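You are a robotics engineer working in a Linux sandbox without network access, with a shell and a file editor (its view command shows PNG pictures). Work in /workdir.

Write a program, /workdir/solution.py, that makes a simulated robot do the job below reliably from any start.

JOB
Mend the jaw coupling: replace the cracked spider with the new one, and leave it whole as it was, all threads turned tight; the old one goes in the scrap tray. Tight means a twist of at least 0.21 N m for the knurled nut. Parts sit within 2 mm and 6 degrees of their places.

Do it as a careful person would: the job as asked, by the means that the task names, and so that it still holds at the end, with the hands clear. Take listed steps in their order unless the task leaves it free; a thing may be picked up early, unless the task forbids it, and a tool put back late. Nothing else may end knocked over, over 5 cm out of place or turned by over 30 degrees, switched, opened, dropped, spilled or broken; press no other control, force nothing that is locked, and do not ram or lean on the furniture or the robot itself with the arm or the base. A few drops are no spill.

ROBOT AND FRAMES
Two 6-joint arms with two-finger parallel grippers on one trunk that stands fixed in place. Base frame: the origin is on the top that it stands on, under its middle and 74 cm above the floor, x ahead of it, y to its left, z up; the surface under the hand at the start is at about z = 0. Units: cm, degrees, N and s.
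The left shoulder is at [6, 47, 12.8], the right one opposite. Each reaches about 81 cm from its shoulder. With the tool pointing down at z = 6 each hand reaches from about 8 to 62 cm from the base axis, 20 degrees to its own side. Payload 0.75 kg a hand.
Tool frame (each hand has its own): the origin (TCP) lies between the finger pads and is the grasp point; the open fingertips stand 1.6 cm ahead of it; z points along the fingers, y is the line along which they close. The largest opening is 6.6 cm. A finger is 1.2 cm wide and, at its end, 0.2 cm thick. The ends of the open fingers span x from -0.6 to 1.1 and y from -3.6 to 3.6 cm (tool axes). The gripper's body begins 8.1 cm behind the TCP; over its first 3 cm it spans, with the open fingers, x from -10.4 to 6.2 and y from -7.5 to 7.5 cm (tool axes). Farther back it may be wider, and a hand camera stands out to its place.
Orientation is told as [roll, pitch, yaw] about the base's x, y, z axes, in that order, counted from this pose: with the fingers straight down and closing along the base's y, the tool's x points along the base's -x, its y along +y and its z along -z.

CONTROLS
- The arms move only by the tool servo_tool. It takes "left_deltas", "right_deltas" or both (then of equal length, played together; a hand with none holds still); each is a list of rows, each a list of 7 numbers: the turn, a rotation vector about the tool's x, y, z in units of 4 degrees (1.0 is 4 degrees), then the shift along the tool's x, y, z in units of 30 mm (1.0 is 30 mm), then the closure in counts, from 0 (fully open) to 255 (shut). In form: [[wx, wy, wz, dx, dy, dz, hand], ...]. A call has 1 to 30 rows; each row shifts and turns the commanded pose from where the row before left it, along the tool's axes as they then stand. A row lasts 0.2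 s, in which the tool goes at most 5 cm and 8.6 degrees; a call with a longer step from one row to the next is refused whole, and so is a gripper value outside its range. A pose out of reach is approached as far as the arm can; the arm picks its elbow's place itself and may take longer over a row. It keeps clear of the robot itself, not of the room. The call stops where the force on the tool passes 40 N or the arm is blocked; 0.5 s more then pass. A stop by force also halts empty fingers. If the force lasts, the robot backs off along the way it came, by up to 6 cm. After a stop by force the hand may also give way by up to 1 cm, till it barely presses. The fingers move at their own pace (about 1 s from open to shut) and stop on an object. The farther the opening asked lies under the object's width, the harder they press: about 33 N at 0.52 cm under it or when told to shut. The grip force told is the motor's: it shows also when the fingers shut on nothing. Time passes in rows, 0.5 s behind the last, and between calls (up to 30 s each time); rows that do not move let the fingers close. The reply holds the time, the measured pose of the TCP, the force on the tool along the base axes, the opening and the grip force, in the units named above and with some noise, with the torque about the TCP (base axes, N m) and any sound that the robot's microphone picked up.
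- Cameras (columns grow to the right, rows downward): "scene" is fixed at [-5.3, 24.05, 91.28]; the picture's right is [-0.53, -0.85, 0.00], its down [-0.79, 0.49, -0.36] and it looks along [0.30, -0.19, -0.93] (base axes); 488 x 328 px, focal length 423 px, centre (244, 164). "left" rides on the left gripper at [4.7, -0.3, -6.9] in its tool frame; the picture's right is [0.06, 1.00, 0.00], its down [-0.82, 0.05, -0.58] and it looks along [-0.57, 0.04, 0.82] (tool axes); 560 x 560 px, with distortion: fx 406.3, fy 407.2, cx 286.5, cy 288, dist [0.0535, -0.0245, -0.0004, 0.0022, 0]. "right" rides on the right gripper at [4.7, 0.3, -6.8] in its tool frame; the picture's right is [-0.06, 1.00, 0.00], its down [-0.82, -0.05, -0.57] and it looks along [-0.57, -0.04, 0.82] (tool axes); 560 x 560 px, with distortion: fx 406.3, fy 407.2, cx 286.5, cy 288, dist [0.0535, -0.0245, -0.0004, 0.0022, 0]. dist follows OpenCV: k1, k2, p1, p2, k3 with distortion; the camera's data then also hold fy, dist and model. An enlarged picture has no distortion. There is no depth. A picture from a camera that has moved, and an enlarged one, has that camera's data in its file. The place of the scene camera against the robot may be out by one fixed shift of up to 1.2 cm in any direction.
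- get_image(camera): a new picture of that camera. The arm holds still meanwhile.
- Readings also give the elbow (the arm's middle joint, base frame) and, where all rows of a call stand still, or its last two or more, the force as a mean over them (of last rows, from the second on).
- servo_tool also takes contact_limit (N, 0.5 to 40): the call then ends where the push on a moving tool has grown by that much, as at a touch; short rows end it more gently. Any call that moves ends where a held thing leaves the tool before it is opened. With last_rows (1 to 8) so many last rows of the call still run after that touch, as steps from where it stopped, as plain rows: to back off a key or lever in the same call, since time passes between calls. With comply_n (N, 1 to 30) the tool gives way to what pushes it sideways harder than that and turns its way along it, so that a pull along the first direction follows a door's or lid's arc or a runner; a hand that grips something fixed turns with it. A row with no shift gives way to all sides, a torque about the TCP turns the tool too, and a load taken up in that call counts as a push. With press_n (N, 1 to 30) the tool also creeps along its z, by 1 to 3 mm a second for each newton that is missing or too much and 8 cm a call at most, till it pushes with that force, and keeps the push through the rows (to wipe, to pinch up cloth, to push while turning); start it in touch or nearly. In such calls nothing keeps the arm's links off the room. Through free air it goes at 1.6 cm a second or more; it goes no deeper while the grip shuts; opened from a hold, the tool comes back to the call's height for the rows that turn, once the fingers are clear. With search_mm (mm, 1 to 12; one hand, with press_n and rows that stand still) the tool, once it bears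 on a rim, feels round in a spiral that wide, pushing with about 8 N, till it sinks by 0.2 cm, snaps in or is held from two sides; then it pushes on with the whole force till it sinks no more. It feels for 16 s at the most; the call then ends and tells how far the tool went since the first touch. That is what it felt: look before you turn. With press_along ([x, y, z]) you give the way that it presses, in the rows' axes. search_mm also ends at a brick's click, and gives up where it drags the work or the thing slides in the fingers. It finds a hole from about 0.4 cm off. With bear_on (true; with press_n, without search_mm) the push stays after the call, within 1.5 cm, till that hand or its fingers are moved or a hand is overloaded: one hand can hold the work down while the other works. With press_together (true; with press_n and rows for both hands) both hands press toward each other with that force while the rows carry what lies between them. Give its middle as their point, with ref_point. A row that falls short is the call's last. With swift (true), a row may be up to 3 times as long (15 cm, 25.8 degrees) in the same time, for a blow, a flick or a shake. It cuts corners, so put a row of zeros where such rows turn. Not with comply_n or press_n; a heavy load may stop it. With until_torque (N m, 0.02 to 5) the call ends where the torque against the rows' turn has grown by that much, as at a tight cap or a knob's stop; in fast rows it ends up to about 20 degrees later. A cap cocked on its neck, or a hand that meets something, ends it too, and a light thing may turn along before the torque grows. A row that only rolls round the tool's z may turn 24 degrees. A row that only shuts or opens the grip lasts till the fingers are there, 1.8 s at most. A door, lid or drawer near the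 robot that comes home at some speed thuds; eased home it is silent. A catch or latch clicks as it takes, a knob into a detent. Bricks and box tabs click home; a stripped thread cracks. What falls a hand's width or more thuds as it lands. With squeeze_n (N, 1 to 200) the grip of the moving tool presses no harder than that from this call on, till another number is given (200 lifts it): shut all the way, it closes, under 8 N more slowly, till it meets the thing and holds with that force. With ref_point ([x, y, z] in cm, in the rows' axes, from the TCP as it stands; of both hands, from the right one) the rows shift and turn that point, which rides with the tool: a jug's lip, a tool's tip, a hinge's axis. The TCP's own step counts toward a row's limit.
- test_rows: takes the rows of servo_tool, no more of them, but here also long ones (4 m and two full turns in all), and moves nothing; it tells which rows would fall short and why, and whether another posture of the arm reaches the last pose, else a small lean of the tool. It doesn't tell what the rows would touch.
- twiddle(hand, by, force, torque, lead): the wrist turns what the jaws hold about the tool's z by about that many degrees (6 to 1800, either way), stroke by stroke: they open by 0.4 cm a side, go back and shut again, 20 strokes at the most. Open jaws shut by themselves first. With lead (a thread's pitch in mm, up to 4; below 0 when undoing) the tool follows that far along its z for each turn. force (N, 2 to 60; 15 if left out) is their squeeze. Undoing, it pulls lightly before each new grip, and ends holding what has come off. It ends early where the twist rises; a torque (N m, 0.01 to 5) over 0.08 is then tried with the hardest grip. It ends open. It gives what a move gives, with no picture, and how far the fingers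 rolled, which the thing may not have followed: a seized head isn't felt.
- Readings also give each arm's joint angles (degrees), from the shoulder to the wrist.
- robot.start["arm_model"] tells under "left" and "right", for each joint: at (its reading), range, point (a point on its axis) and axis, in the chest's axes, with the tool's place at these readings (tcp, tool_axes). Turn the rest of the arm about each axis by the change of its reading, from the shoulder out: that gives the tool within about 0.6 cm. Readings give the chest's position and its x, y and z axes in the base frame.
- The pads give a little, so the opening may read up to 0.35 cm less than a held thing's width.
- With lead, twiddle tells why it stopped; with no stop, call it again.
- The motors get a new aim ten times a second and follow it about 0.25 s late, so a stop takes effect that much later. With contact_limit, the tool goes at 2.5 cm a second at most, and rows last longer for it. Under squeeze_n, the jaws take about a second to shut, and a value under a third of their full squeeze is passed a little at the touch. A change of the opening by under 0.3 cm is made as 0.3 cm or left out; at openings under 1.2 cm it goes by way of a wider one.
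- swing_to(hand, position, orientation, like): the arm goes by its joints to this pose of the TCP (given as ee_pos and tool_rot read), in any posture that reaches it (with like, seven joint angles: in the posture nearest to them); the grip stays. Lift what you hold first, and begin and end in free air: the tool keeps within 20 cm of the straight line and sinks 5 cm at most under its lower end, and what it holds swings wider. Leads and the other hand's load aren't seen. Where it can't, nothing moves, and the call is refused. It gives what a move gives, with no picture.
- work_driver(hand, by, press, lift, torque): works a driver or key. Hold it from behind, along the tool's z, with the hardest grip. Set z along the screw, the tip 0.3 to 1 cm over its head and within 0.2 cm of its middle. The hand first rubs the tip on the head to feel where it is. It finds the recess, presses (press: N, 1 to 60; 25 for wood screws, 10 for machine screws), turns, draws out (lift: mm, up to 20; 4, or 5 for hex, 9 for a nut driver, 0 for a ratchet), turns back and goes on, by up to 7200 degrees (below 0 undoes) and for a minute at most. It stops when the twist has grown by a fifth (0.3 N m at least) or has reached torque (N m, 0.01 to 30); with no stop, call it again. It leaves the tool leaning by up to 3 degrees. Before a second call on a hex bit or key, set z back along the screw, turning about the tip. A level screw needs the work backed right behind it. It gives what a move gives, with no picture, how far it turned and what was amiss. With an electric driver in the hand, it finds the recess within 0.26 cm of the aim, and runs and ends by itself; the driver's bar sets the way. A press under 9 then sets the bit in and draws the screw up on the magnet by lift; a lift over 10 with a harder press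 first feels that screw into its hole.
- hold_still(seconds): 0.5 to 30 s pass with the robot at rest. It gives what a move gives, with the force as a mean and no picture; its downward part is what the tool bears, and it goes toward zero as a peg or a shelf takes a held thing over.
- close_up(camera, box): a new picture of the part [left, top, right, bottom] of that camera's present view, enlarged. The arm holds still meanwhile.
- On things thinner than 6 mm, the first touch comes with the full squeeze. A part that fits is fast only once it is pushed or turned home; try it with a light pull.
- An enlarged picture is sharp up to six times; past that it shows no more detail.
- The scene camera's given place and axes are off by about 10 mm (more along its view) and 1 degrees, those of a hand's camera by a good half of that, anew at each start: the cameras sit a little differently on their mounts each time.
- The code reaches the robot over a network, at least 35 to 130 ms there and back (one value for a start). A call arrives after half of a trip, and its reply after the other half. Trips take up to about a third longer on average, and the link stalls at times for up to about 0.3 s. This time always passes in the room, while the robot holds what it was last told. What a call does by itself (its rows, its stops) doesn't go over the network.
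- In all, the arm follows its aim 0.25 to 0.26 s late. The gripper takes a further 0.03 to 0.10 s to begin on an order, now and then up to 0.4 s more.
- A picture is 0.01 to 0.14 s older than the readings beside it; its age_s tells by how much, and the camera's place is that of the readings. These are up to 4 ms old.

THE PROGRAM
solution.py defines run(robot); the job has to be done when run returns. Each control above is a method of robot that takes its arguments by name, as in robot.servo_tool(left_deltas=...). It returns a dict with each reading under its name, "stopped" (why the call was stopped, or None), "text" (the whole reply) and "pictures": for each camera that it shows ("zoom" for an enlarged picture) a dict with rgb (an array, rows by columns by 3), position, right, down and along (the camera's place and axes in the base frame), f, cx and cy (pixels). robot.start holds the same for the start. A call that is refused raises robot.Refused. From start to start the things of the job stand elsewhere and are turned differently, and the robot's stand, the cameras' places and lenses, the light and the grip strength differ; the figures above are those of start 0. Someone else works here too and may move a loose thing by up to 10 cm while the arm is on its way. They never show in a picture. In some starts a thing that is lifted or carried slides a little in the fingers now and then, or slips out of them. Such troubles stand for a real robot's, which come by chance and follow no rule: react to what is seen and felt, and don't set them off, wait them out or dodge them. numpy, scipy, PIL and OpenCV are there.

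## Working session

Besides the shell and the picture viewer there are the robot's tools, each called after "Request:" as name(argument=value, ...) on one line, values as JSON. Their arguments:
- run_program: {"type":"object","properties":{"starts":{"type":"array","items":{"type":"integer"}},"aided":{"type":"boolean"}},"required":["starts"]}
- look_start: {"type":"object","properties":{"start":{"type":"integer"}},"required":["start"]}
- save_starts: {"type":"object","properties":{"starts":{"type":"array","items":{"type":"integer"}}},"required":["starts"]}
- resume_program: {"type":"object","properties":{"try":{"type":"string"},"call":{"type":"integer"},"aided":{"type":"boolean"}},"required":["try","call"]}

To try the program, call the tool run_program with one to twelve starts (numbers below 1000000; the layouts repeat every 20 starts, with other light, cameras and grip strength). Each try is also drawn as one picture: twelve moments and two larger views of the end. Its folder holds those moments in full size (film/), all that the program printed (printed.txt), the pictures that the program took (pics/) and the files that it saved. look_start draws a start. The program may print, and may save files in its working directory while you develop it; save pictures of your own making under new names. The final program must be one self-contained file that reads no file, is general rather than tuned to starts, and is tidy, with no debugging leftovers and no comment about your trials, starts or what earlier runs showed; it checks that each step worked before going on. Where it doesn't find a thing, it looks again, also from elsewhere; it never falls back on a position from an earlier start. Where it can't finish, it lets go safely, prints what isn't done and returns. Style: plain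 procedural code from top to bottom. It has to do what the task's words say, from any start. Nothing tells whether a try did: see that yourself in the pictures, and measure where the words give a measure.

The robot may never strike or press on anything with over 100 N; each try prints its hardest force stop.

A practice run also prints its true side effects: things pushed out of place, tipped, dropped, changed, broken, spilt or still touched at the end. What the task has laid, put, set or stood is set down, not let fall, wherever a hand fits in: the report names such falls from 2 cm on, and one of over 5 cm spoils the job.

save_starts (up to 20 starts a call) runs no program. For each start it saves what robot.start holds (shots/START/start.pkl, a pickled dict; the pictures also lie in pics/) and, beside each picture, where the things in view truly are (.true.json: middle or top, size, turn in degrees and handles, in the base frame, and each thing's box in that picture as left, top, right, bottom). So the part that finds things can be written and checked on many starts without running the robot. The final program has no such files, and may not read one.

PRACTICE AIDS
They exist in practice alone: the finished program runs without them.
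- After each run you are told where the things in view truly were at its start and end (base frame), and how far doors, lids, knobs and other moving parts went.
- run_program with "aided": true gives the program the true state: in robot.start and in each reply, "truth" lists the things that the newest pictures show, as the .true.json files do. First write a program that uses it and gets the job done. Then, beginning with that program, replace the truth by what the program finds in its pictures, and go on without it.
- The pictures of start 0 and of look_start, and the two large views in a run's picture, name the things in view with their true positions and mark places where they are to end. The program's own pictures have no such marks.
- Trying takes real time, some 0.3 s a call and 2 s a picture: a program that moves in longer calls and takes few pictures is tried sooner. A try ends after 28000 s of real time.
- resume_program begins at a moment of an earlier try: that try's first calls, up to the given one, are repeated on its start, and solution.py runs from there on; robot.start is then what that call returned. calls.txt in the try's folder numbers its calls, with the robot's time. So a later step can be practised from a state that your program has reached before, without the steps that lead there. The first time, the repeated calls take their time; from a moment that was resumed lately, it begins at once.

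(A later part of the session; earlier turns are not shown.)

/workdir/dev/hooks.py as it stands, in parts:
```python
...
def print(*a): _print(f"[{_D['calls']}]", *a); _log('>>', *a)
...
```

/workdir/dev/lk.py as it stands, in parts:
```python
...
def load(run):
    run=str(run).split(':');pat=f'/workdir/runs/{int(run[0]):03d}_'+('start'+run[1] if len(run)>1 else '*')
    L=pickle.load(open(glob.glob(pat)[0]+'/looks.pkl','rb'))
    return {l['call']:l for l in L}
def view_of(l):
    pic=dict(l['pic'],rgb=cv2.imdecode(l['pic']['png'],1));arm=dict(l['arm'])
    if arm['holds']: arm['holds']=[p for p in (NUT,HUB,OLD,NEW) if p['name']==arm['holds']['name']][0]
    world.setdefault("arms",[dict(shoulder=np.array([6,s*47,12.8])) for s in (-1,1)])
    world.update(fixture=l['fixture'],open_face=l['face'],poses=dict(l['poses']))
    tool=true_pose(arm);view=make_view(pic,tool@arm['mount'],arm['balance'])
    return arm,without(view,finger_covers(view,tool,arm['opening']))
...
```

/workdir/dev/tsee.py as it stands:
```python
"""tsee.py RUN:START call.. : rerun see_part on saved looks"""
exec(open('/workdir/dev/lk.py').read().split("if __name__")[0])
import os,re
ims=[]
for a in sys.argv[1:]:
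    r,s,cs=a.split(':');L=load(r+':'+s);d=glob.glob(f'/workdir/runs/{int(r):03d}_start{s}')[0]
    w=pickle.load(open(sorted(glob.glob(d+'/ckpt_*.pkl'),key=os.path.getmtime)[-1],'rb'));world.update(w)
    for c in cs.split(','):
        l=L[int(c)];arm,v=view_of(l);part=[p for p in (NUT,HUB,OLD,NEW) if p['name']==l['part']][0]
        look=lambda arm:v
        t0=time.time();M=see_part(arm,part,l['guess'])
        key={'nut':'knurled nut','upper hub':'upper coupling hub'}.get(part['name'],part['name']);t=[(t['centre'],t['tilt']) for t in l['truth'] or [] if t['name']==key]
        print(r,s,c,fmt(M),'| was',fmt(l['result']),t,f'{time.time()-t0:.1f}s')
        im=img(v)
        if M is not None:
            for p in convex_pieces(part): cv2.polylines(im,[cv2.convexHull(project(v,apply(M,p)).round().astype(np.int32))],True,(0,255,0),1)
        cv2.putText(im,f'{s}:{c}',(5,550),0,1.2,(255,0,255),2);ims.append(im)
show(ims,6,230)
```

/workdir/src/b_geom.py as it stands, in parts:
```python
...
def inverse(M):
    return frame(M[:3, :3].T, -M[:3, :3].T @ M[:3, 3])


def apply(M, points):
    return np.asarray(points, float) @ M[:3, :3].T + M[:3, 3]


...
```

Request:
run_program(starts=[36,6,8,13,12,17,21,26,27,30,31,32], aided=true)

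```text
start 36: the program ran to its end; ended at 708 s after 561 calls; force stops 0; side effects: none; picture: runs/024_start36/film.png
truly, at the start (base frame, cm): new spider middle [20.0, -16.0, 0.8], turned 148.0 degrees; upper coupling hub middle [29.0, -5.0, 9.4], turned -90.0 degrees; knurled nut middle [29.0, -5.0, 11.7], turned -90.0 degrees; cracked spider middle [29.0, -5.0, 8.2], turned -90.0 degrees; scrap top [14.4, 16.5, 0.4], turned -66.0 degrees; scrap tray middle [14.4, 16.5, 1.5], turned -66.0 degrees; leaflet middle [57.0, -1.5, 13.3], turned -84.0 degrees
truly, at the end (base frame, cm): new spider middle [29.0, -5.0, 8.2], turned -152.0 degrees; upper coupling hub middle [29.0, -5.0, 9.4], turned -94.0 degrees; knurled nut middle [29.0, -5.0, 11.7], turned 173.0 degrees; cracked spider middle [13.7, 17.3, 1.2], turned -147.0 degrees; scrap top [14.2, 17.2, 0.4], turned -66.0 degrees; scrap tray middle [14.2, 17.2, 1.5], turned -66.0 degrees
[130] Trying again: the nut slipped out of the fingers.
[561] The coupling is mended. The nut took a twist of 0.33 N m.

start 6: the program ran to its end; ended at 725 s after 568 calls; force stops 0; side effects: none; picture: runs/024_start6/film.png
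truly, at the start (base frame, cm): new spider middle [15.5, -22.0, 0.8], turned 64.0 degrees; upper coupling hub middle [29.0, -10.0, 9.4], turned -90.0 degrees; knurled nut middle [29.0, -10.0, 11.7], turned -90.0 degrees; cracked spider middle [29.0, -10.0, 8.2], turned -90.0 degrees; scrap top [27.8, 8.1, 0.4], turned -68.0 degrees; leaflet middle [55.4, -2.2, 13.3], turned -105.0 degrees; scrap tray middle [27.8, 8.1, 1.5], turned -68.0 degrees
truly, at the end (base frame, cm): upper coupling hub middle [29.0, -10.0, 9.4], turned -90.0 degrees; knurled nut middle [29.0, -10.0, 11.7], turned 122.0 degrees; cracked spider middle [28.0, 8.4, 1.2], turned -76.0 degrees; scrap top [27.8, 7.8, 0.4], turned -68.0 degrees; scrap tray middle [27.8, 7.8, 1.5], turned -68.0 degrees
[128] Trying again: the nut slipped out of the fingers.
[568] The coupling is mended. The nut took a twist of 0.35 N m.

start 8: the program ran to its end; ended at 784 s after 618 calls; force stops 0; side effects: none; picture: runs/024_start8/film.png
truly, at the start (base frame, cm): new spider middle [34.7, -14.5, 0.8], turned -58.0 degrees; upper coupling hub middle [34.0, 0.0, 9.4], turned -90.0 degrees; knurled nut middle [34.0, 0.0, 11.7], turned -90.0 degrees; cracked spider middle [34.0, 0.0, 8.2], turned -90.0 degrees; scrap top [35.4, 27.8, 0.4], turned -88.0 degrees; scrap tray middle [35.4, 27.8, 1.5], turned -88.0 degrees; leaflet middle [62.5, 11.2, 13.3], turned -87.0 degrees
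truly, at the end (base frame, cm): new spider middle [34.0, -0.1, 8.2], turned -30.0 degrees; upper coupling hub middle [34.0, 0.0, 9.4], turned -91.0 degrees; knurled nut middle [34.0, 0.0, 11.7], turned 140.0 degrees; cracked spider middle [36.1, 26.7, 1.2], turned -62.0 degrees; scrap top [35.1, 27.8, 0.4], turned -89.0 degrees; scrap tray middle [35.1, 27.8, 1.5], turned -89.0 degrees
[356] Trying again: the upper hub slipped out of the fingers.
[476] Trying again: the fingers met something beside the nut.
[618] The coupling is mended. The nut took a twist of 0.43 N m.

start 13: the program ran to its end; ended at 799 s after 645 calls; force stops 0; side effects: none; picture: runs/024_start13/film.png
truly, at the start (base frame, cm): new spider middle [37.6, -21.3, 0.8], turned -178.0 degrees; upper coupling hub middle [29.0, -10.0, 9.4], turned -90.0 degrees; knurled nut middle [29.0, -10.0, 11.7], turned -90.0 degrees; cracked spider middle [29.0, -10.0, 8.2], turned -90.0 degrees; scrap top [31.8, 11.8, 0.4], turned -76.0 degrees; scrap tray middle [31.8, 11.8, 1.5], turned -76.0 degrees; leaflet middle [55.0, -6.7, 13.3], turned -96.0 degrees
truly, at the end (base frame, cm): upper coupling hub middle [29.0, -10.0, 9.4], turned -91.0 degrees; knurled nut middle [29.0, -10.0, 11.7], turned 126.0 degrees; cracked spider middle [30.7, 12.8, 1.2], turned 5.0 degrees; scrap top [31.7, 11.5, 0.4], turned -76.0 degrees; scrap tray middle [31.7, 11.5, 1.5], turned -76.0 degrees
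[135] Trying again: the nut slipped out of the fingers.
[645] The coupling is mended. The nut took a twist of 0.41 N m.

start 12: the program ran to its end; ended at 735 s after 598 calls; force stops 0; side effects: none; picture: runs/024_start12/film.png
truly, at the start (base frame, cm): new spider middle [39.6, -23.2, 0.8], turned -87.0 degrees; upper coupling hub middle [29.0, -5.0, 9.4], turned -90.0 degrees; knurled nut middle [29.0, -5.0, 11.7], turned -90.0 degrees; cracked spider middle [29.0, -5.0, 8.2], turned -90.0 degrees; scrap top [28.2, 21.2, 0.4], turned -117.0 degrees; scrap tray middle [28.2, 21.2, 1.5], turned -117.0 degrees; leaflet middle [51.3, 4.8, 13.3], turned -89.0 degrees
truly, at the end (base frame, cm): new spider middle [29.0, -5.0, 8.2], turned 28.0 degrees; upper coupling hub middle [29.0, -5.0, 9.4], turned -94.0 degrees; knurled nut middle [29.0, -5.0, 11.7], turned 166.0 degrees; cracked spider middle [28.8, 23.9, 1.2], turned -87.0 degrees; scrap top [28.2, 21.7, 0.4], turned -117.0 degrees; scrap tray middle [28.2, 21.7, 1.5], turned -117.0 degrees
[249] Trying again: the cracked spider slipped out of the fingers.
[598] The coupling is mended. The nut took a twist of 0.33 N m.

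start 17: the program ran to its end; ended at 924 s after 717 calls; force stops 0; side effects: none; picture: runs/024_start17/film.png
truly, at the start (base frame, cm): new spider middle [18.0, -16.2, 0.8], turned -77.0 degrees; upper coupling hub middle [29.0, 0.0, 9.4], turned -90.0 degrees; knurled nut middle [29.0, 0.0, 11.7], turned -90.0 degrees; cracked spider middle [29.0, 0.0, 8.2], turned -90.0 degrees; scrap top [18.8, 15.6, 0.4], turned -69.0 degrees; scrap tray middle [18.8, 15.6, 1.5], turned -69.0 degrees; leaflet middle [52.6, 0.0, 13.3], turned -106.0 degrees
truly, at the end (base frame, cm): upper coupling hub middle [29.0, 0.0, 9.4], turned 151.0 degrees; knurled nut middle [29.0, 0.0, 11.7], turned 73.0 degrees; cracked spider middle [18.6, 16.1, 1.2], turned -135.0 degrees; scrap top [18.8, 15.7, 0.4], turned -69.0 degrees; scrap tray middle [18.8, 15.7, 1.5], turned -69.0 degrees
[339] Trying again: the upper hub is no longer where it was.
[360] Trying again: the upper hub is no longer where it was.
[388] Trying again: the upper hub is no longer where it was.
[406] Trying again: the fingers met something beside the upper hub.
[717] The coupling is mended. The nut took a twist of 0.37 N m.

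start 21: the program ran to its end; ended at 850 s after 708 calls; force stops 0; side effects: none; picture: runs/024_start21/film.png
truly, at the start (base frame, cm): new spider middle [19.8, -20.6, 0.8], turned 111.0 degrees; upper coupling hub middle [34.0, -5.0, 9.4], turned -90.0 degrees; knurled nut middle [34.0, -5.0, 11.7], turned -90.0 degrees; cracked spider middle [34.0, -5.0, 8.2], turned -90.0 degrees; scrap top [30.7, 17.1, 0.4], turned -59.0 degrees; scrap tray middle [30.7, 17.1, 1.5], turned -59.0 degrees; leaflet middle [57.0, -5.9, 13.3], turned -108.0 degrees
truly, at the end (base frame, cm): new spider middle [34.0, -5.0, 8.2], turned 90.0 degrees; upper coupling hub middle [34.0, -5.0, 9.4], turned -90.0 degrees; knurled nut middle [34.0, -5.0, 11.7], turned 105.0 degrees; cracked spider middle [30.3, 18.7, 1.2], turned 74.0 degrees; scrap top [30.2, 18.1, 0.4], turned -59.0 degrees; scrap tray middle [30.2, 18.1, 1.5], turned -59.0 degrees
[139] Trying again: the nut slipped out of the fingers.
[708] The coupling is mended. The nut took a twist of 0.35 N m.

start 26: the program ran to its end; ended at 665 s after 537 calls; force stops 0; side effects: none; picture: runs/024_start26/film.png
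truly, at the start (base frame, cm): new spider middle [15.5, -22.0, 0.8], turned 64.0 degrees; upper coupling hub middle [29.0, -10.0, 9.4], turned -90.0 degrees; knurled nut middle [29.0, -10.0, 11.7], turned -90.0 degrees; cracked spider middle [29.0, -10.0, 8.2], turned -90.0 degrees; scrap top [27.8, 8.2, 0.4], turned -68.0 degrees; leaflet middle [55.4, -2.1, 13.3], turned -105.0 degrees
truly, at the end (base frame, cm): new spider middle [28.9, -10.1, 8.2], turned 30.0 degrees; upper coupling hub middle [29.0, -10.0, 9.4], turned -90.0 degrees; knurled nut middle [29.0, -10.0, 11.7], turned 138.0 degrees; cracked spider middle [28.1, 7.8, 1.2], turned -75.0 degrees; scrap top [27.8, 8.2, 0.4], turned -67.0 degrees; scrap tray middle [27.8, 8.2, 1.5], turned -67.0 degrees
[537] The coupling is mended. The nut took a twist of 0.35 N m.

start 27: the program ran to its end; ended at 708 s after 602 calls; force stops 0; side effects: none; picture: runs/024_start27/film.png
truly, at the start (base frame, cm): new spider middle [26.0, -16.6, 0.8], turned -153.0 degrees; upper coupling hub middle [34.0, -5.0, 9.4], turned -90.0 degrees; knurled nut middle [34.0, -5.0, 11.7], turned -90.0 degrees; cracked spider middle [34.0, -5.0, 8.2], turned -90.0 degrees; scrap top [24.4, 17.9, 0.4], turned -74.0 degrees; scrap tray middle [24.4, 17.9, 1.5], turned -74.0 degrees; leaflet middle [59.5, -7.9, 13.3], turned -81.0 degrees
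truly, at the end (base frame, cm): new spider middle [34.0, -5.1, 8.2], turned -150.0 degrees; upper coupling hub middle [34.0, -5.0, 9.4], turned -89.0 degrees; knurled nut middle [34.0, -5.0, 11.7], turned 131.0 degrees; cracked spider middle [23.7, 18.7, 1.2], turned 50.0 degrees; scrap top [24.1, 17.8, 0.4], turned -74.0 degrees; scrap tray middle [24.1, 17.8, 1.5], turned -74.0 degrees
[602] The coupling is mended. The nut took a twist of 0.28 N m.

start 30: the program ran to its end; ended at 749 s after 575 calls; force stops 0; side effects: none; picture: runs/024_start30/film.png
truly, at the start (base frame, cm): new spider middle [17.0, -14.8, 0.8], turned 110.0 degrees; upper coupling hub middle [24.0, 5.0, 9.4], turned -90.0 degrees; knurled nut middle [24.0, 5.0, 11.7], turned -90.0 degrees; cracked spider middle [24.0, 5.0, 8.2], turned -90.0 degrees; scrap top [21.7, 22.9, 0.4], turned -86.0 degrees; scrap tray middle [21.7, 22.9, 1.5], turned -86.0 degrees; leaflet middle [48.2, 6.7, 13.3], turned -101.0 degrees
truly, at the end (base frame, cm): new spider middle [24.0, 4.9, 8.2], turned 149.0 degrees; upper coupling hub middle [24.0, 5.0, 9.4], turned -90.0 degrees; knurled nut middle [24.0, 5.0, 11.7], turned -164.0 degrees; cracked spider middle [21.1, 23.8, 1.2], turned -2.0 degrees; scrap top [21.6, 22.5, 0.4], turned -86.0 degrees; scrap tray middle [21.6, 22.5, 1.5], turned -86.0 degrees
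[575] The coupling is mended. The nut took a twist of 0.33 N m.

start 31: the program ran to its end; ended at 711 s after 557 calls; force stops 0; side effects: none; picture: runs/024_start31/film.png
truly, at the start (base frame, cm): new spider middle [23.1, -21.0, 0.8], turned 109.0 degrees; upper coupling hub middle [34.0, -10.0, 9.4], turned -90.0 degrees; knurled nut middle [34.0, -10.0, 11.7], turned -90.0 degrees; cracked spider middle [34.0, -10.0, 8.2], turned -90.0 degrees; scrap top [23.6, 5.3, 0.4], turned -86.0 degrees; leaflet middle [60.0, -20.1, 13.3], turned -84.0 degrees
truly, at the end (base frame, cm): new spider middle [33.9, -10.1, 8.2], turned 30.0 degrees; upper coupling hub middle [34.0, -10.0, 9.4], turned -90.0 degrees; knurled nut middle [34.0, -10.0, 11.7], turned -179.0 degrees; cracked spider middle [21.9, 2.3, 1.2], turned -87.0 degrees; scrap top [23.4, 5.4, 0.4], turned -86.0 degrees; scrap tray middle [23.4, 5.4, 1.5], turned -86.0 degrees; leaflet middle [60.0, -20.1, 13.3], turned -84.0 degrees
[138] Trying again: the nut slipped out of the fingers.
[557] The coupling is mended. The nut took a twist of 0.37 N m.

start 32: the program ran to its end; ended at 752 s after 625 calls; force stops 2, the hardest at 48 N; side effects: none; picture: runs/024_start32/film.png
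truly, at the start (base frame, cm): new spider middle [39.6, -23.2, 0.8], turned -87.0 degrees; upper coupling hub middle [29.0, -5.0, 9.4], turned -90.0 degrees; knurled nut middle [29.0, -5.0, 11.7], turned -90.0 degrees; cracked spider middle [29.0, -5.0, 8.2], turned -90.0 degrees; scrap top [28.2, 21.2, 0.4], turned -117.0 degrees; scrap tray middle [28.2, 21.2, 1.5], turned -117.0 degrees; leaflet middle [51.3, 4.8, 13.3], turned -89.0 degrees
truly, at the end (base frame, cm): new spider middle [29.0, -5.1, 8.2], turned 31.0 degrees; upper coupling hub middle [29.0, -5.0, 9.4], turned -91.0 degrees; knurled nut middle [29.0, -5.0, 11.7], turned 128.0 degrees; cracked spider middle [27.7, 22.0, 1.2], turned -31.0 degrees; scrap top [27.9, 21.1, 0.4], turned -118.0 degrees; scrap tray middle [27.9, 21.1, 1.5], turned -118.0 degrees
[335] Trying again: the new spider slipped out of the fingers.
[458] Trying again: the nut is no longer where it was.
[625] The coupling is mended. The nut took a twist of 0.45 N m.
```

```bash
cd /workdir; cat dev/seg.sh; for s in 36 6 13 21 31; do echo == $s; grep -n "slipped" -B12 -A4 runs/024_start$s/log.txt | cut -c1-210; done
```

```text
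#!/bin/bash
# seg.sh RUN START FROM TO
d=$(printf "/workdir/runs/%03d_start%s" $1 $2)
awk -v a=$3 -v b=$4 '{ if (match($0,/^\[[0-9]+/)) c=substr($0,2,RLENGTH-1)+0; if (c>=a && c<=b) print }' $(ls $d/log.txt $d/printed.txt 2>/dev/null | head -1) | sed -e "s/; the commanded pose is now the measured one.*//" | cut -c1-${5:-190}
== 36
60-[115 177s]  hover_over -> right yaw 62 lean -0
61-[115 177s]  pick_up nut
62-[117 180s]   settle -> n=2 [-0.03  0.02  0.2 ] [ 0.1 -0.   0.3]
63-[118 180s]   fit_fixture -> q 0.98/1 [28.54 -4.77 12.6 ] yaw -2.8 tilt 0.1
64-[118 180s]   see_part -> nut q 0.97/1 [28.57 -4.73 12.98] yaw -2.7 tilt 0.8 TRUE [29.0, -5.0, 12.4] -147.0 0
65-[118 180s]   settle -> n=0 [-0.07  0.02  0.  ] [ 0.3 -0.2  0.2]
66-[120 182s]   climb -> True n=2 to [28.66 -4.55 13.68] at [28.53 -4.59 13.55]
67-[122 184s]   settle -> n=2 [-0.02  0.03  0.12] [ 0.3 -0.2  0.1]
68-[123 184s]   fit_fixture -> q 0.98/1 [28.56 -4.8  12.58] yaw -2.9 tilt 0.1
69-[123 184s]   see_part -> nut q 0.96/1 [28.57 -4.74 13.  ] yaw -2.7 tilt 0.7 TRUE [29.0, -5.0, 12.4] -147.0 0
70-[129 190s]   !! servo_tool stopped in row 1 (right hand): the held thing left the tool; the commanded pose is now the measured one ['stopped in row 1 (right hand): the held thing left the tool; the commanded
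71-[130 193s]   !! hold_still None []
72:[130 193s] >> Trying again: the nut slipped out of the fingers.
73-[130 193s] let_go 
74-[131 194s] take_off CKPT
75-[131 194s]  hover_over nut
76-[134 197s]   fit_fixture -> q 0.98/1 [28.54 -4.82 12.6 ] yaw -2.3 tilt 0.3
== 6
61-[109 178s]  hover_over -> right yaw 57 lean -0
62-[109 178s]  pick_up nut
63-[110 180s]   settle -> n=1 [-0.15  0.   -0.02] [-0.6  0.   0.3]
64-[111 180s]   fit_fixture -> q 0.92/1 [ 29.5  -10.64  12.6 ] yaw -0.5 tilt 0.0
65-[111 180s]   see_part -> nut q 0.99/1 [ 29.54 -10.6   13.03] yaw -0.6 tilt 0.7 TRUE [29.0, -10.0, 12.4] -154.0 0
66-[111 180s]   settle -> n=0 [-0.13  0.02  0.  ] [-0.2  0.1  0.3]
67-[115 183s]   climb -> True n=4 to [ 29.66 -10.43  13.73] at [ 29.62 -10.37  13.62]
68-[119 186s]   settle -> n=4 [0.   0.01 0.01] [ 0.5 -0.4  0.1]
69-[120 186s]   fit_fixture -> q 0.93/1 [ 29.5  -10.68  12.61] yaw -0.5 tilt 0.1
70-[120 186s]   see_part -> nut q 0.99/1 [ 29.54 -10.61  13.06] yaw -0.6 tilt 0.8 TRUE [29.0, -10.0, 12.4] -154.0 0
71-[127 194s]   !! servo_tool stopped in row 1 (right hand): the held thing left the tool; the commanded pose is now the measured one ['stopped in row 1 (right hand): the held thing left the tool; the commanded
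72-[128 196s]   !! hold_still None []
73:[128 196s] >> Trying again: the nut slipped out of the fingers.
74-[128 196s] let_go 
75-[129 198s] take_off CKPT
76-[129 198s]  hover_over nut
77-[132 201s]   fit_fixture -> q 0.90/1 [ 29.54 -10.61  12.59] yaw -0.8 tilt 0.2
== 13
62-[118 183s]  hover_over -> right yaw 59 lean -0
63-[118 183s]  pick_up nut
64-[120 185s]   settle -> n=2 [0.13 0.06 0.16] [ 0.2 -0.2  0.3]
65-[121 185s]   fit_fixture -> q 0.98/1 [29.09 -9.16 12.56] yaw -5.2 tilt 0.2
66-[121 185s]   see_part -> nut q 0.96/1 [29.12 -9.11 13.01] yaw -5.3 tilt 0.7 TRUE [29.0, -10.0, 12.4] -148.0 0
67-[121 185s]   settle -> n=0 [0.11 0.02 0.  ] [ 0.5 -0.4  0.4]
68-[124 188s]   climb -> True n=3 to [29.23 -8.93 13.7 ] at [29.2  -8.98 13.75]
69-[126 190s]   settle -> n=2 [-0.05  0.01  0.08] [ 0.3 -0.1  0.4]
70-[127 190s]   fit_fixture -> q 0.99/1 [29.06 -9.13 12.63] yaw -5.3 tilt 0.1
71-[127 190s]   see_part -> nut q 0.97/1 [29.13 -9.11 13.03] yaw -5.3 tilt 0.5 TRUE [29.0, -10.0, 12.4] -148.0 0
72-[134 197s]   !! servo_tool stopped in row 1 (right hand): the held thing left the tool; the commanded pose is now the measured one ['stopped in row 1 (right hand): the held thing left the tool; the commanded
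73-[135 199s]   !! hold_still None []
74:[135 199s] >> Trying again: the nut slipped out of the fingers.
75-[135 199s] let_go 
76-[136 201s] take_off CKPT
77-[136 201s]  hover_over nut
78-[139 204s]   fit_fixture -> q 0.99/1 [29.12 -9.26 12.6 ] yaw -5.5 tilt 0.3
== 21
61-[122 185s]  hover_over -> right yaw 57 lean 3
62-[122 185s]  pick_up nut
63-[123 186s]   settle -> n=1 [ 0.01  0.17 -0.02] [-1.1 -0.1  0. ]
64-[124 186s]   fit_fixture -> q 0.94/1 [33.88 -4.34 12.62] yaw 2.1 tilt 0.3
65-[124 186s]   see_part -> nut q 0.97/1 [33.91 -4.29 13.08] yaw 2.0 tilt 0.4 TRUE [34.0, -5.0, 12.4] -156.0 0
66-[127 189s]   settle -> n=3 [ 0.07 -0.03  0.04] [ 0.  -0.1  0.1]
67-[129 191s]   climb -> True n=2 to [34.   -4.16 13.81] at [34.1  -4.24 13.83]
68-[130 192s]   settle -> n=1 [-0.01  0.06 -0.  ] [ 0.4 -0.3  0.3]
69-[131 192s]   fit_fixture -> q 0.96/1 [33.9  -4.34 12.61] yaw 2.1 tilt 0.1
70-[131 192s]   see_part -> nut q 0.99/1 [33.9  -4.3  13.09] yaw 2.0 tilt 0.2 TRUE [34.0, -5.0, 12.4] -156.0 0
71-[138 199s]   !! servo_tool stopped in row 1 (right hand): the held thing left the tool; the commanded pose is now the measured one ['stopped in row 1 (right hand): the held thing left the tool; the commanded
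72-[139 202s]   !! hold_still None []
73:[139 202s] >> Trying again: the nut slipped out of the fingers.
74-[139 202s] let_go 
75-[140 203s] take_off CKPT
76-[140 203s]  hover_over nut
77-[143 206s]   fit_fixture -> q 0.99/1 [33.91 -4.32 12.57] yaw 2.0 tilt 0.1
== 31
61-[119 180s]  hover_over -> right yaw 53 lean -0
62-[119 180s]  pick_up nut
63-[122 183s]   settle -> n=3 [ 0.05 -0.05  0.14] [ 0.6 -0.2  0.1]
64-[123 183s]   fit_fixture -> q 0.95/1 [33.92 -9.75 12.56] yaw -2.4 tilt 0.1
65-[123 183s]   see_part -> nut q 0.92/1 [33.98 -9.73 13.  ] yaw -2.4 tilt 0.3 TRUE [34.0, -10.0, 12.4] -156.0 0
66-[123 183s]   settle -> n=0 [ 0.01 -0.06  0.  ] [ 0.9 -0.3  0.1]
67-[126 186s]   climb -> True n=3 to [34.09 -9.56 13.7 ] at [34.05 -9.55 13.61]
68-[129 188s]   settle -> n=3 [-0.02  0.   -0.12] [ 0.1 -0.2  0.1]
69-[130 188s]   fit_fixture -> q 0.95/1 [33.96 -9.78 12.6 ] yaw -2.5 tilt 0.0
70-[130 188s]   see_part -> nut q 0.97/1 [33.97 -9.73 13.01] yaw -2.4 tilt 0.5 TRUE [34.0, -10.0, 12.4] -156.0 0
71-[137 196s]   !! servo_tool stopped in row 1 (right hand): the held thing left the tool; the commanded pose is now the measured one ['stopped in row 1 (right hand): the held thing left the tool; the commanded
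72-[138 199s]   !! hold_still None []
73:[138 199s] >> Trying again: the nut slipped out of the fingers.
74-[138 199s] let_go 
75-[139 200s] take_off CKPT
76-[139 200s]  hover_over nut
77-[142 203s]   fit_fixture -> q 0.95/1 [33.96 -9.78 12.57] yaw -2.1 tilt 0.4
```

```bash
cd /workdir; dev/seg.sh 24 17 318 440 220
```

```text
[322 417s]   climb -> True n=6 to [29.11 -0.62  8.95] at [29.   -0.7   8.97] part [29.   -0.71  8.53] yaw 179.5 tilt 0.5
[323 417s]   see_in_hand -> q 0.82/1 op 5.62 [-0.03  0.    0.  ] at [29.04 -0.68  8.92] yaw 179.2 tilt 0.2 TRUE [29.0, -0.1, 8.2] -90.0 0
[323 417s]   fit_fixture -> q 0.91/1 [29.11 -0.55 12.56] yaw -0.9 tilt 0.1
[323 417s]   measure_at_shaft -> [-0.06 -0.12  8.97] yaw 179.3 tilt 0.2 op 5.62
[323 417s]   let_go [29.04 -0.76  8.97] yaw 179.3 tilt 0.2 lean 4
[325 419s] let_go 
[327 422s] put_on CKPT
[327 422s]  hover_over new spider
[329 423s]   fit_fixture -> q 0.64/7 None
[329 423s]   fit_fixture -> q 0.66/37 None
[329 423s]   see_part -> new spider q 1.00/1 [29.03 -0.78  9.03] yaw 179.6 tilt 0.3 TRUE [29.0, -0.1, 8.2] -90.0 0
[329 423s]  hover_over -> right yaw 90 lean 5
[329 423s] let_go 
[331 426s] put_on CKPT
[331 426s]  hover_over upper hub
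[334 429s]   see_part -> upper hub q 0.89/1 [15.69 -7.59  3.45] yaw 15.0 tilt 1.2 TRUE [14.9, -5.9, 1.7] -73.0 0
[334 429s]  hover_over -> right yaw 75 lean 5
[334 429s]  pick_up upper hub
[338 434s]   settle -> n=4 [-0.13  0.01  0.23] [ 0.3 -0.3  0. ]
[339 434s]   match_shape -> [16.04 11.64  4.07] yaw 0.1 tilt 16.9 toward 97 q 0.15 floor 0.0
[339 434s]   see_part -> upper hub q 0.50/108 None TRUE [9.6, 0.5, 1.7] -73.0 0
[339 434s] >> Trying again: the upper hub is no longer where it was.
[339 434s] let_go 
[341 439s] put_on CKPT
[341 439s]  hover_over upper hub
[344 441s]   see_part -> upper hub q 0.92/4 [ 9.56 -0.29  3.7 ] yaw 15.0 tilt 1.6 TRUE [9.6, 0.5, 1.7] -73.0 0
[347 447s]   see_part -> upper hub q 0.82/1 [9.75 0.3  3.75] yaw 15.0 tilt 2.0 TRUE [9.6, 0.5, 1.7] -73.0 0
[347 447s]  hover_over -> right yaw -184 lean 32
[347 447s]  pick_up upper hub
[348 450s]   settle -> n=1 [ 0.14  0.08 -0.14] [-0.2 -0.3 -0.5]
[349 450s]   see_part -> upper hub q 0.75/1 [9.74 0.19 3.79] yaw 15.0 tilt 2.1 TRUE [9.6, 0.5, 1.7] -73.0 0
[350 451s]   settle -> n=1 [ 0.09 -0.04  0.06] [-0.3 -0.5 -0.6]
[353 454s]   climb -> True n=3 to [10.1   0.16  4.03] at [10.23  0.09  3.95]
[359 460s]   settle -> n=6 [-0.05  0.07  0.08] [ 0.6 -0.4 -0.1]
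[360 460s]   see_part -> upper hub q 0.96/54 None TRUE [9.6, 0.5, 1.7] -73.0 0
[360 460s] >> Trying again: the upper hub is no longer where it was.
[360 460s] let_go 
[362 463s] put_on CKPT
[362 463s]  hover_over upper hub
[366 467s]   see_part -> upper hub q 0.83/1 [9.53 0.11 3.61] yaw 15.0 tilt 1.1 TRUE [9.6, 0.5, 1.7] -73.0 0
[370 471s]   see_part -> upper hub q 0.82/1 [9.77 0.3  3.76] yaw 15.0 tilt 2.2 TRUE [9.6, 0.5, 1.7] -73.0 0
[374 475s]   see_part -> upper hub q 0.81/1 [9.53 0.08 3.62] yaw 15.0 tilt 1.1 TRUE [9.6, 0.5, 1.7] -73.0 0
[378 479s]   see_part -> upper hub q 0.82/1 [9.77 0.31 3.76] yaw 15.0 tilt 2.2 TRUE [9.6, 0.5, 1.7] -73.0 0
[378 479s]  hover_over -> right yaw -185 lean 32
[378 479s]  pick_up upper hub
[380 483s]   settle -> n=2 [-0.09 -0.05  0.09] [-0.2  0.2 -0.2]
[381 483s]   see_part -> upper hub q 0.76/1 [9.79 0.19 3.77] yaw 15.0 tilt 2.0 TRUE [9.6, 0.5, 1.7] -73.0 0
[382 484s]   settle -> n=1 [-0.04 -0.    0.03] [-0.4 -0.  -0.2]
[385 487s]   climb -> True n=3 to [10.14  0.15  4.02] at [10.02 -0.23  3.81]
[387 489s]   settle -> n=2 [-0.03 -0.03  0.08] [-0.2 -0.4 -0. ]
[388 489s]   see_part -> upper hub q 0.97/54 None TRUE [9.6, 0.5, 1.7] -73.0 0
[388 489s] >> Trying again: the upper hub is no longer where it was.
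[388 489s] let_go 
[390 492s] put_on CKPT
[390 492s]  hover_over upper hub
[394 496s]   see_part -> upper hub q 0.84/1 [9.53 0.13 3.59] yaw 15.0 tilt 1.1 TRUE [9.6, 0.5, 1.7] -73.0 0
[397 499s]   see_part -> upper hub q 0.92/1 [ 9.44 -0.06  3.45] yaw 15.0 tilt 1.9 TRUE [9.6, 0.5, 1.7] -73.0 0
[397 499s]  hover_over -> right yaw -184 lean 5
[397 499s]  pick_up upper hub
[401 504s]   settle -> n=4 [-0.01  0.1   0.24] [ 0.9 -0.2  0. ]
[402 504s]   see_part -> upper hub q 0.81/1 [ 9.5  -0.04  3.57] yaw 15.0 tilt 0.9 TRUE [9.6, 0.5, 1.7] -73.0 0
[404 506s]   settle -> n=2 [ 0.04 -0.05 -0.08] [-0.2 -0.2  0.3]
[405 507s]   !! servo_tool None ["right hand out of reach, approached as far as the arm can: row 1 (row 1: the arm would meet the robot's body; short by 0.3 cm and 0.0 degrees)"]
[406 508s]   climb -> False n=2 to [ 9.38 -0.04  3.62] at [ 9.29 -0.16  5.88]
[406 508s] >> Trying again: the fingers met something beside the upper hub.
[406 508s] let_go 
[408 510s] put_on CKPT
[408 510s]  hover_over upper hub
[411 513s]   see_part -> upper hub q 0.85/1 [ 9.34 -0.07  3.49] yaw 15.0 tilt 1.6 TRUE [9.6, 0.5, 1.7] -73.0 0
[411 513s]  hover_over -> right yaw -155 lean 5
[411 513s]  pick_up upper hub
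[414 517s]   settle -> n=3 [ 0.2   0.   -0.01] [-0.3  0.3 -1.1]
[415 517s]   see_part -> upper hub q 0.85/1 [ 9.42 -0.06  3.58] yaw 15.0 tilt 0.7 TRUE [9.6, 0.5, 1.7] -73.0 0
[416 518s]   settle -> n=1 [-0.01 -0.03  0.14] [-0.1 -0.1 -0.7]
[419 521s]   climb -> True n=3 to [ 9.31 -0.11  3.63] at [ 9.32 -0.21  3.46]
[422 524s]   settle -> n=3 [-0.03 -0.03  0.02] [ 0.2 -0.2 -0. ]
[423 524s]   see_part -> upper hub q 0.80/29 [ 9.33 -0.08  3.46] yaw 15.0 tilt 0.7 TRUE [9.6, 0.5, 1.7] -73.0 0
[429 530s]   settle -> n=6 [-0.12  0.02 -0.09] [ 0.2 -0.5  0.1]
[430 530s]   see_part -> upper hub q 0.77/34 [ 9.41 -0.05  3.49] yaw 15.0 tilt 0.7 TRUE [9.6, 0.5, 1.7] -73.0 0
[433 535s]  pick_up -> opening 5.32
[433 535s]  put_on_shaft CKPT
[436 541s]   see_in_hand -> q 0.72/36 op 5.32 [ 0.12 -0.01  0.09] at [28.52 -0.44 18.87] yaw -119.9 tilt 1.0 TRUE [28.6, 0.3, 17.1] 150.0 2
[436 541s]   fit_fixture -> q 0.88/1 [29.   -0.73 12.62] yaw -0.1 tilt 0.1
[436 541s]   measure_at_shaft -> [-0.47  0.3  18.85] yaw -120.6 tilt 0.9 op 5.32
[439 544s]   settle -> n=3 [-0.07  0.08  0.07] [0.4 0.6 0.2]
```

```bash
cd /workdir; cat > /tmp/a.py <<'E'
exec(open('/workdir/dev/lk.py').read().split("if __name__")[0])
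L=load('24:17')
for c in (349,360,388):
    l=L[c];arm,v=view_of(l);e=apply(inverse(l['guess']),v['camera'][:3,3]);print(c,e,e[2]/np.linalg.norm(e))
E
python /tmp/a.py; python dev/tsee.py 24:17:349,360,388,423,430; dev/seg.sh 24 8 462 490 200; dev/seg.sh 24 32 440 470 200; grep -n "!!" runs/024_start32/log.txt | cut -c1-250 | tail -12
```

```text
349 [ 7.78022865 -3.11095237  5.7908611 ] 0.5685406728170629
360 [ 7.96818674 -3.29248006  3.18287785] 0.3463270150867952
388 [ 7.86805848 -3.39256186  3.16050999] 0.34606848501954857
24 17 349 [9.74 0.19 3.79] yaw 15.0 tilt 2.1 | was [9.74 0.19 3.79] yaw 15.0 tilt 2.1 [([9.6, 0.5, 1.7], 0)] 0.1s
24 17 360 None | was None [([9.6, 0.5, 1.7], 0)] 0.7s
24 17 388 None | was None [([9.6, 0.5, 1.7], 0)] 0.7s
24 17 423 [ 9.33 -0.08  3.46] yaw 15.0 tilt 0.7 | was [ 9.33 -0.08  3.46] yaw 15.0 tilt 0.7 [([9.6, 0.5, 1.7], 0)] 0.4s
24 17 430 [ 9.41 -0.05  3.49] yaw 15.0 tilt 0.7 | was [ 9.41 -0.05  3.49] yaw 15.0 tilt 0.7 [([9.6, 0.5, 1.7], 0)] 0.5s
[463 534s]  climb -> False n=3 to [34.12 -1.44 13.35] at [34.12 -1.4  13.95] part [34.19 -1.25 13.1 ] yaw -61.0 tilt 0.5
[463 534s]  let_go [34.19 -1.25 13.1 ] yaw -61.0 tilt 0.5 lean 11
[465 537s] hover_over nut
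[467 538s]  fit_fixture -> q 0.98/1 [34.18 -1.35 12.65] yaw -1.0 tilt 0.0
[467 538s]  see_part -> nut q 0.96/1 [34.2  -1.27 13.07] yaw -61.0 tilt 0.4 TRUE [34.0, 0.0, 12.4] 88.0 0
[467 538s] hover_over -> right yaw 58 lean 9
[467 538s] run_down CKPT
[470 545s]  settle -> n=3 [ 0.03 -0.08  0.04] [-0.3 -0.  -0.1]
[471 545s]  fit_fixture -> q 0.93/1 [34.26 -1.23 12.73] yaw -1.0 tilt 0.1
[471 545s]  see_part -> nut q 0.99/1 [34.14 -1.31 13.07] yaw -61.0 tilt 0.3 TRUE [34.0, 0.0, 12.4] 88.0 0
[474 548s]  settle -> n=3 [-0.01  0.03 -0.05] [ 0.4 -0.2 -0.1]
[476 550s]  climb -> False n=2 to [34.19 -1.29 13.87] at [34.17 -1.4  15.9 ]
[476 550s] >> Trying again: the fingers met something beside the nut.
[476 550s] hover_over nut
[479 555s]  fit_fixture -> q 0.96/1 [34.12 -1.37 12.49] yaw -1.1 tilt 0.1
[479 555s]  see_part -> nut q 0.98/1 [34.2  -1.26 13.06] yaw -61.0 tilt 0.2 TRUE [34.0, 0.0, 12.4] 88.0 0
[479 555s] hover_over -> right yaw 58 lean 9
[479 555s] run_down CKPT
[482 561s]  settle -> n=3 [-0.03 -0.04  0.11] [-0.   0.2 -0.2]
[483 561s]  fit_fixture -> q 0.95/1 [34.28 -1.22 12.7 ] yaw -1.1 tilt 0.1
[483 561s]  see_part -> nut q 0.98/1 [34.15 -1.31 13.07] yaw -61.0 tilt 0.2 TRUE [34.0, 0.0, 12.4] 88.0 0
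[483 561s]  settle -> n=0 [ 0.04  0.06 -0.13] [ 0.1  0.4 -0.2]
[486 564s]  climb -> True n=3 to [34.19 -1.29 13.87] at [33.95 -1.48 13.51]
[489 567s]  settle -> n=3 [-0.04  0.02  0.1 ] [ 0.2 -0.  -0.2]
[446 507s]   climb -> False n=6 to [28.27 -4.5  10.57] at [28.31 -4.47 11.  ] part [28.29 -4.54 11.13] yaw -0.8 tilt 0.3
[447 507s]   see_in_hand -> q 0.73/36 op 5.33 [ 0.09  0.01 -0.16] at [28.29 -4.59 11.17] yaw -0.8 tilt 0.3 TRUE [29.0, -5.0, 9.4] -91.0 0
[447 507s]   fit_fixture -> q 0.97/1 [28.3  -4.55 12.61] yaw -0.7 tilt 0.1
[447 507s]   measure_at_shaft -> [-0.01 -0.04 11.16] yaw -0.7 tilt 0.3 op 5.33
[447 507s]   let_go [28.24 -4.61 11.16] yaw -0.7 tilt 0.3 lean -1
[449 510s] let_go 
[451 512s] put_on CKPT
[451 512s]  hover_over upper hub
[453 513s]   fit_fixture -> q 0.88/1 [28.2  -4.57 12.6 ] yaw -0.4 tilt 0.2
[453 513s]   see_part -> upper hub q 0.90/1 [28.24 -4.59 11.16] yaw -0.7 tilt 0.5 TRUE [29.0, -5.0, 9.4] -91.0 0
[453 513s]  hover_over -> right yaw 62 lean -0
[453 513s] hover_over nut
[456 517s]  see_part -> nut q 0.85/1 [ 22.59 -18.32   1.14] yaw -61.1 tilt 1.0 TRUE [23.4, -18.8, 0.6] 91.0 0
[456 517s] hover_over -> right yaw -1 lean -0
[456 517s] pick_up nut
[457 519s]  settle -> n=1 [-0.02 -0.02  0.24] [-1.3 -0.8  0.1]
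[458 519s]  see_part -> nut q 0.94/2 [ 30.3  -20.32   1.35] yaw -61.1 tilt 1.4 TRUE [31.2, -20.5, 0.6] 92.0 0
[458 519s] >> Trying again: the nut is no longer where it was.
[458 519s] let_go 
[460 522s] hover_over nut
[463 524s]  see_part -> nut q 0.89/1 [ 30.52 -20.02   1.33] yaw -61.1 tilt 1.2 TRUE [31.2, -20.5, 0.6] 92.0 0
[463 524s] hover_over -> right yaw 32 lean -0
[463 524s] pick_up nut
[464 527s]  settle -> n=1 [-0.14 -0.07 -0.07] [-0.2 -0.2 -0.3]
[465 527s]  see_part -> nut q 0.81/1 [ 30.48 -20.05   1.24] yaw -61.1 tilt 2.2 TRUE [31.2, -20.5, 0.6] 92.0 0
[467 528s]  settle -> n=2 [-0.   -0.07  0.08] [-0.1 -0.2  0.1]
[470 531s]  climb -> True n=3 to [ 30.63 -19.93   1.95] at [ 30.54 -20.     1.9 ]
180:[301 368s]   !! servo_tool stopped in row 1 (right hand): the held thing left the tool; the commanded pose is now the measured one ['stopped in row 1 (right hand): the held thing left the tool; the commanded pose is now the measured one']
181:[302 370s]   !! hold_still None []
182:[303 372s]   !! servo_tool stopped in row 2 (right hand): the held thing left the tool; the commanded pose is now the measured one ['stopped in row 2 (right hand): the held thing left the tool; the commanded pose is now the measured one']
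183:[304 375s]   !! hold_still None []
188:[308 380s]   !! servo_tool stopped in row 5 (right hand): the held thing left the tool; the commanded pose is now the measured one ['stopped in row 5 (right hand): the held thing left the tool; the commanded pose is now the measured one']
189:[309 382s]   !! hold_still None []
195:[317 391s]   !! servo_tool stopped in row 1 (right hand): the force on the tool passed its limit at 48 N (the readings are from after the stop); the commanded pose is now the measured one ['stops so far: 1, the hardest at 48 N', 'stopped in row 1
196:[318 394s]   !! hold_still None ['stops so far: 1, the hardest at 48 N']
208:[329 406s]   !! servo_tool stopped in row 1 (right hand): the force on the tool passed its limit at 40 N (the readings are from after the stop); the commanded pose is now the measured one ['stops so far: 2, the hardest at 48 N', 'stopped in row 1
209:[330 408s]   !! hold_still None ['stops so far: 2, the hardest at 48 N']
394:[592 712s]  !! servo_tool stopped in row 13 (right hand): the torque grew by the amount asked; the commanded pose is now the measured one ['stops so far: 2, the hardest at 48 N', 'stopped in row 13 (right hand): the torque grew by the amount aske
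```

View /workdir/pics/t.png

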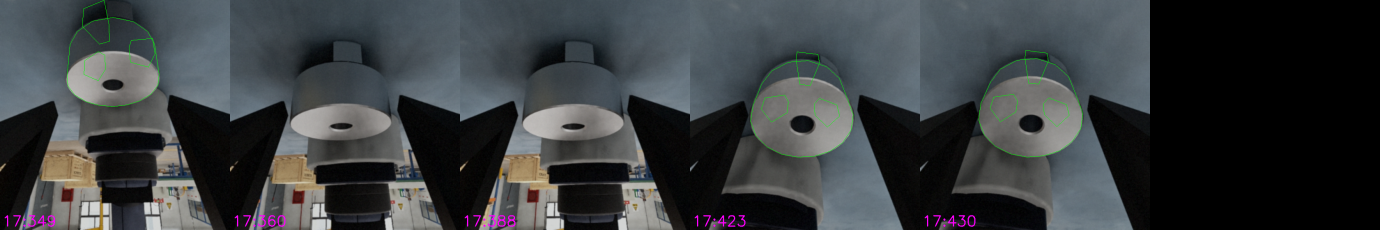

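```bash
cd /workdir; dev/seg.sh 24 32 286 365 220
```

```text
[287 356s]   settle -> n=3 [ 0.06 -0.07 -0.09] [-0.1  0.1 -0.9]
[289 358s]   settle -> n=2 [-0.01  0.05  0.03] [ 0.1  0.  -0.4]
[290 358s]   see_in_hand -> q 1.00/1 op 5.22 [ 0.19 -0.01  0.49] at [28.27 -4.63 14.49] yaw 179.8 tilt 0.1 TRUE [29.1, -5.2, 13.8] 30.0 0
[290 358s]   fit_fixture -> q 0.64/7 None
[290 358s]   fit_fixture -> q 0.96/1 [28.23 -4.83 12.6 ] yaw -0.4 tilt 2.5
[290 358s]   measure_at_shaft -> [ 0.04  0.28 14.48] yaw 179.7 tilt 2.5 op 5.22
[291 360s]   settle -> n=1 [-0.01  0.03 -0.03] [-0.  -0.   0.1]
[292 360s]   see_in_hand -> q 1.00/1 op 5.22 [ 0.2  -0.01  0.49] at [28.3  -4.64 14.53] yaw 179.2 tilt 0.2 TRUE [29.0, -5.5, 13.8] 30.0 2
[292 360s]   fit_fixture -> q 0.95/1 [28.29 -4.66 12.6 ] yaw -0.7 tilt 0.1
[292 360s]   measure_at_shaft -> [ 0.    0.02 14.54] yaw 179.3 tilt 0.2 op 5.22
[297 364s]   climb -> True n=5 to [28.25 -4.37 13.58] at [28.25 -4.39 13.55] part [28.25 -4.59 13.06] yaw 179.3 tilt 0.3
[298 364s]   see_in_hand -> q 0.89/13 op 5.33 [ 0.8  -0.    0.19] at [28.25 -5.25 13.4 ] yaw 179.3 tilt 32.9 TRUE [29.0, -5.8, 12.7] 25.0 36
[298 364s]   fit_fixture -> q 0.65/7 None
[298 364s]   fit_fixture -> q 0.70/37 [28.24 -4.52 12.54] yaw -0.6 tilt 2.0
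[298 364s]   measure_at_shaft -> [ 0.01 -0.75 13.43] yaw 179.4 tilt 34.9 op 5.33
[301 368s]   !! servo_tool stopped in row 1 (right hand): the held thing left the tool
[302 370s]   !! hold_still None []
[303 372s]   !! servo_tool stopped in row 2 (right hand): the held thing left the tool
[304 375s]   !! hold_still None []
[306 376s]   climb -> True n=8 to [28.26 -3.8  10.27] at [28.36 -3.94 10.25] part [28.36 -4.73 10.06] yaw 179.5 tilt 33.9
[307 376s]   see_in_hand -> q 0.22/72 op 4.79 [ 0.8  -0.    0.19] at [28.38 -4.76 10.03] yaw 179.4 tilt 33.9 TRUE [29.0, -5.4, 12.4] 15.0 40
[307 376s]   fit_fixture -> q 0.70/7 [28.29 -4.57 12.53] yaw -0.6 tilt 0.1
[307 376s]   measure_at_shaft -> [ 0.09 -0.19 10.11] yaw 179.5 tilt 34.0 op 4.79
[308 380s]   !! servo_tool stopped in row 5 (right hand): the held thing left the tool
[309 382s]   !! hold_still None []
[312 385s]   climb -> False n=3 to [28.26 -3.8   8.22] at [28.59 -4.22  9.43] part [28.54 -4.99  9.73] yaw 176.4 tilt 1.6
[313 385s]   see_in_hand -> q 0.21/72 op 3.96 [ 0.8  -0.    0.19] at [28.56 -4.97  9.76] yaw 176.3 tilt 1.6 TRUE [29.0, -4.9, 11.9] -9.0 15
[313 385s]   fit_fixture -> q 0.67/7 None
[313 385s]   fit_fixture -> q 0.67/37 None
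[313 385s]   measure_at_shaft -> [ 0.31 -0.4   9.76] yaw 176.3 tilt 1.6 op 3.96
[317 391s]   !! servo_tool stopped in row 1 (right hand): the force on the tool passed its limit at 48 N (the readings are from after the stop)
[318 394s]   !! hold_still None ['stops so far: 1, the hardest at 48 N']
[318 394s]   climb -> False n=5 to [28.61 -4.21 10.2 ] at [28.77 -4.35  9.48] part [28.72 -5.11  9.8 ] yaw 176.1 tilt 2.8
[318 394s]   climb -> True n=0 to [28.26 -3.8   9.51] at [28.77 -4.35  9.48] part [28.72 -5.11  9.8 ] yaw 176.1 tilt 2.8
[319 394s]   see_in_hand -> q 0.23/72 op 3.49 [ 0.8  -0.    0.19] at [28.77 -5.11  9.82] yaw 176.1 tilt 2.8 TRUE [29.0, -4.9, 12.0] -12.0 22
[319 394s]   fit_fixture -> q 0.75/7 None
[319 394s]   fit_fixture -> q 0.76/37 None
[319 394s]   measure_at_shaft -> [ 0.51 -0.53  9.82] yaw 176.1 tilt 2.8 op 3.49
[323 400s]   climb -> False n=3 to [28.31 -3.8   8.22] at [28.73 -4.29  9.34] part [28.67 -5.06  9.63] yaw 175.4 tilt 0.5
[324 400s]   see_in_hand -> q 0.21/72 op 3.42 [ 0.8  -0.    0.19] at [28.72 -5.09  9.7 ] yaw 175.3 tilt 0.5 TRUE [29.0, -4.9, 12.0] -12.0 22
[324 400s]   fit_fixture -> q 0.77/7 None
[324 400s]   fit_fixture -> q 0.77/37 None
[324 400s]   measure_at_shaft -> [ 0.46 -0.51  9.7 ] yaw 175.3 tilt 0.5 op 3.42
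[329 406s]   !! servo_tool stopped in row 1 (right hand): the force on the tool passed its limit at 40 N (the readings are from after the stop)
[330 408s]   !! hold_still None ['stops so far: 2, the hardest at 48 N']
[330 408s]   climb -> False n=6 to [28.78 -4.32 10.21] at [28.8  -4.37  9.41] part [28.74 -5.13  9.72] yaw 174.9 tilt 2.5
[330 408s]   climb -> True n=0 to [28.26 -3.8   9.44] at [28.8  -4.37  9.41] part [28.74 -5.13  9.72] yaw 174.9 tilt 2.5
[331 408s]   see_in_hand -> q 0.21/72 op 3.42 [ 0.8  -0.    0.19] at [28.74 -5.14  9.75] yaw 174.8 tilt 2.5 TRUE [29.1, -4.9, 12.1] -13.0 23
[331 408s]   fit_fixture -> q 0.80/7 None
[331 408s]   fit_fixture -> q 0.80/37 None
[331 408s]   measure_at_shaft -> [ 0.49 -0.56  9.75] yaw 174.8 tilt 2.5 op 3.42
[335 414s] >> Trying again: the new spider slipped out of the fingers.
[335 414s] let_go 
[337 416s] put_on CKPT
[337 416s]  hover_over new spider
[341 421s]   fit_fixture -> q 0.70/7 [28.13 -4.1  12.58] yaw -0.5 tilt 0.3
[341 421s]   see_part -> new spider q 1.00/2 [28.21 -4.53 10.22] yaw -145.4 tilt 0.1 TRUE [28.9, -5.0, 9.4] 5.0 0
[345 424s]   fit_fixture -> q 0.74/7 [28.26 -4.62 12.63] yaw -0.3 tilt 0.2
[345 424s]   see_part -> new spider q 1.00/1 [28.19 -4.52 10.22] yaw -145.4 tilt 0.1 TRUE [28.9, -5.0, 9.4] 5.0 0
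[345 424s]  hover_over -> right yaw 64 lean -0
[345 424s]  pick_up new spider
[346 426s]   settle -> n=1 [0.03 0.03 0.2 ] [-0.7  0.2 -0.1]
[347 426s]   fit_fixture -> q 0.66/7 [28.32 -4.59 12.65] yaw -0.8 tilt 0.1
[347 426s]   see_part -> new spider q 1.00/1 [28.19 -4.52 10.22] yaw -145.4 tilt 0.2 TRUE [28.9, -5.0, 9.4] 5.0 0
[347 426s]   settle -> n=0 [0.08 0.03 0.  ] [-0.7  0.3 -0.3]
[350 429s]   climb -> True n=3 to [28.28 -4.34 10.67] at [28.32 -4.31 10.74]
[352 430s]   settle -> n=2 [0.01 0.04 0.12] [ 0.1 -0.3 -0.2]
[353 430s]   fit_fixture -> q 0.67/7 [28.25 -4.58 12.67] yaw -0.7 tilt 0.2
[353 430s]   see_part -> new spider q 1.00/1 [28.18 -4.5  10.17] yaw -145.3 tilt 0.5 TRUE [28.9, -5.0, 9.4] 5.0 0
[363 439s]   climb -> True n=8 to [28.32 -4.33 15.27] at [28.61 -3.85 15.33] part [28.52 -4.04 14.98] yaw 154.7 tilt 0.5
[363 439s]  pick_up -> opening 5.58
[363 439s]  put_on_shaft CKPT
[365 441s]   see_in_hand -> q 1.00/1 op 5.58 [0.18 0.   0.38] at [28.33 -4.37 15.91] yaw 179.1 tilt 1.1 TRUE [29.1, -4.8, 15.2] 29.0 1
[365 441s]   fit_fixture -> q 0.87/1 [28.2  -4.71 12.58] yaw -0.1 tilt 0.2
[365 441s]   measure_at_shaft -> [ 0.12  0.34 15.93] yaw 178.7 tilt 1.1 op 5.58
```

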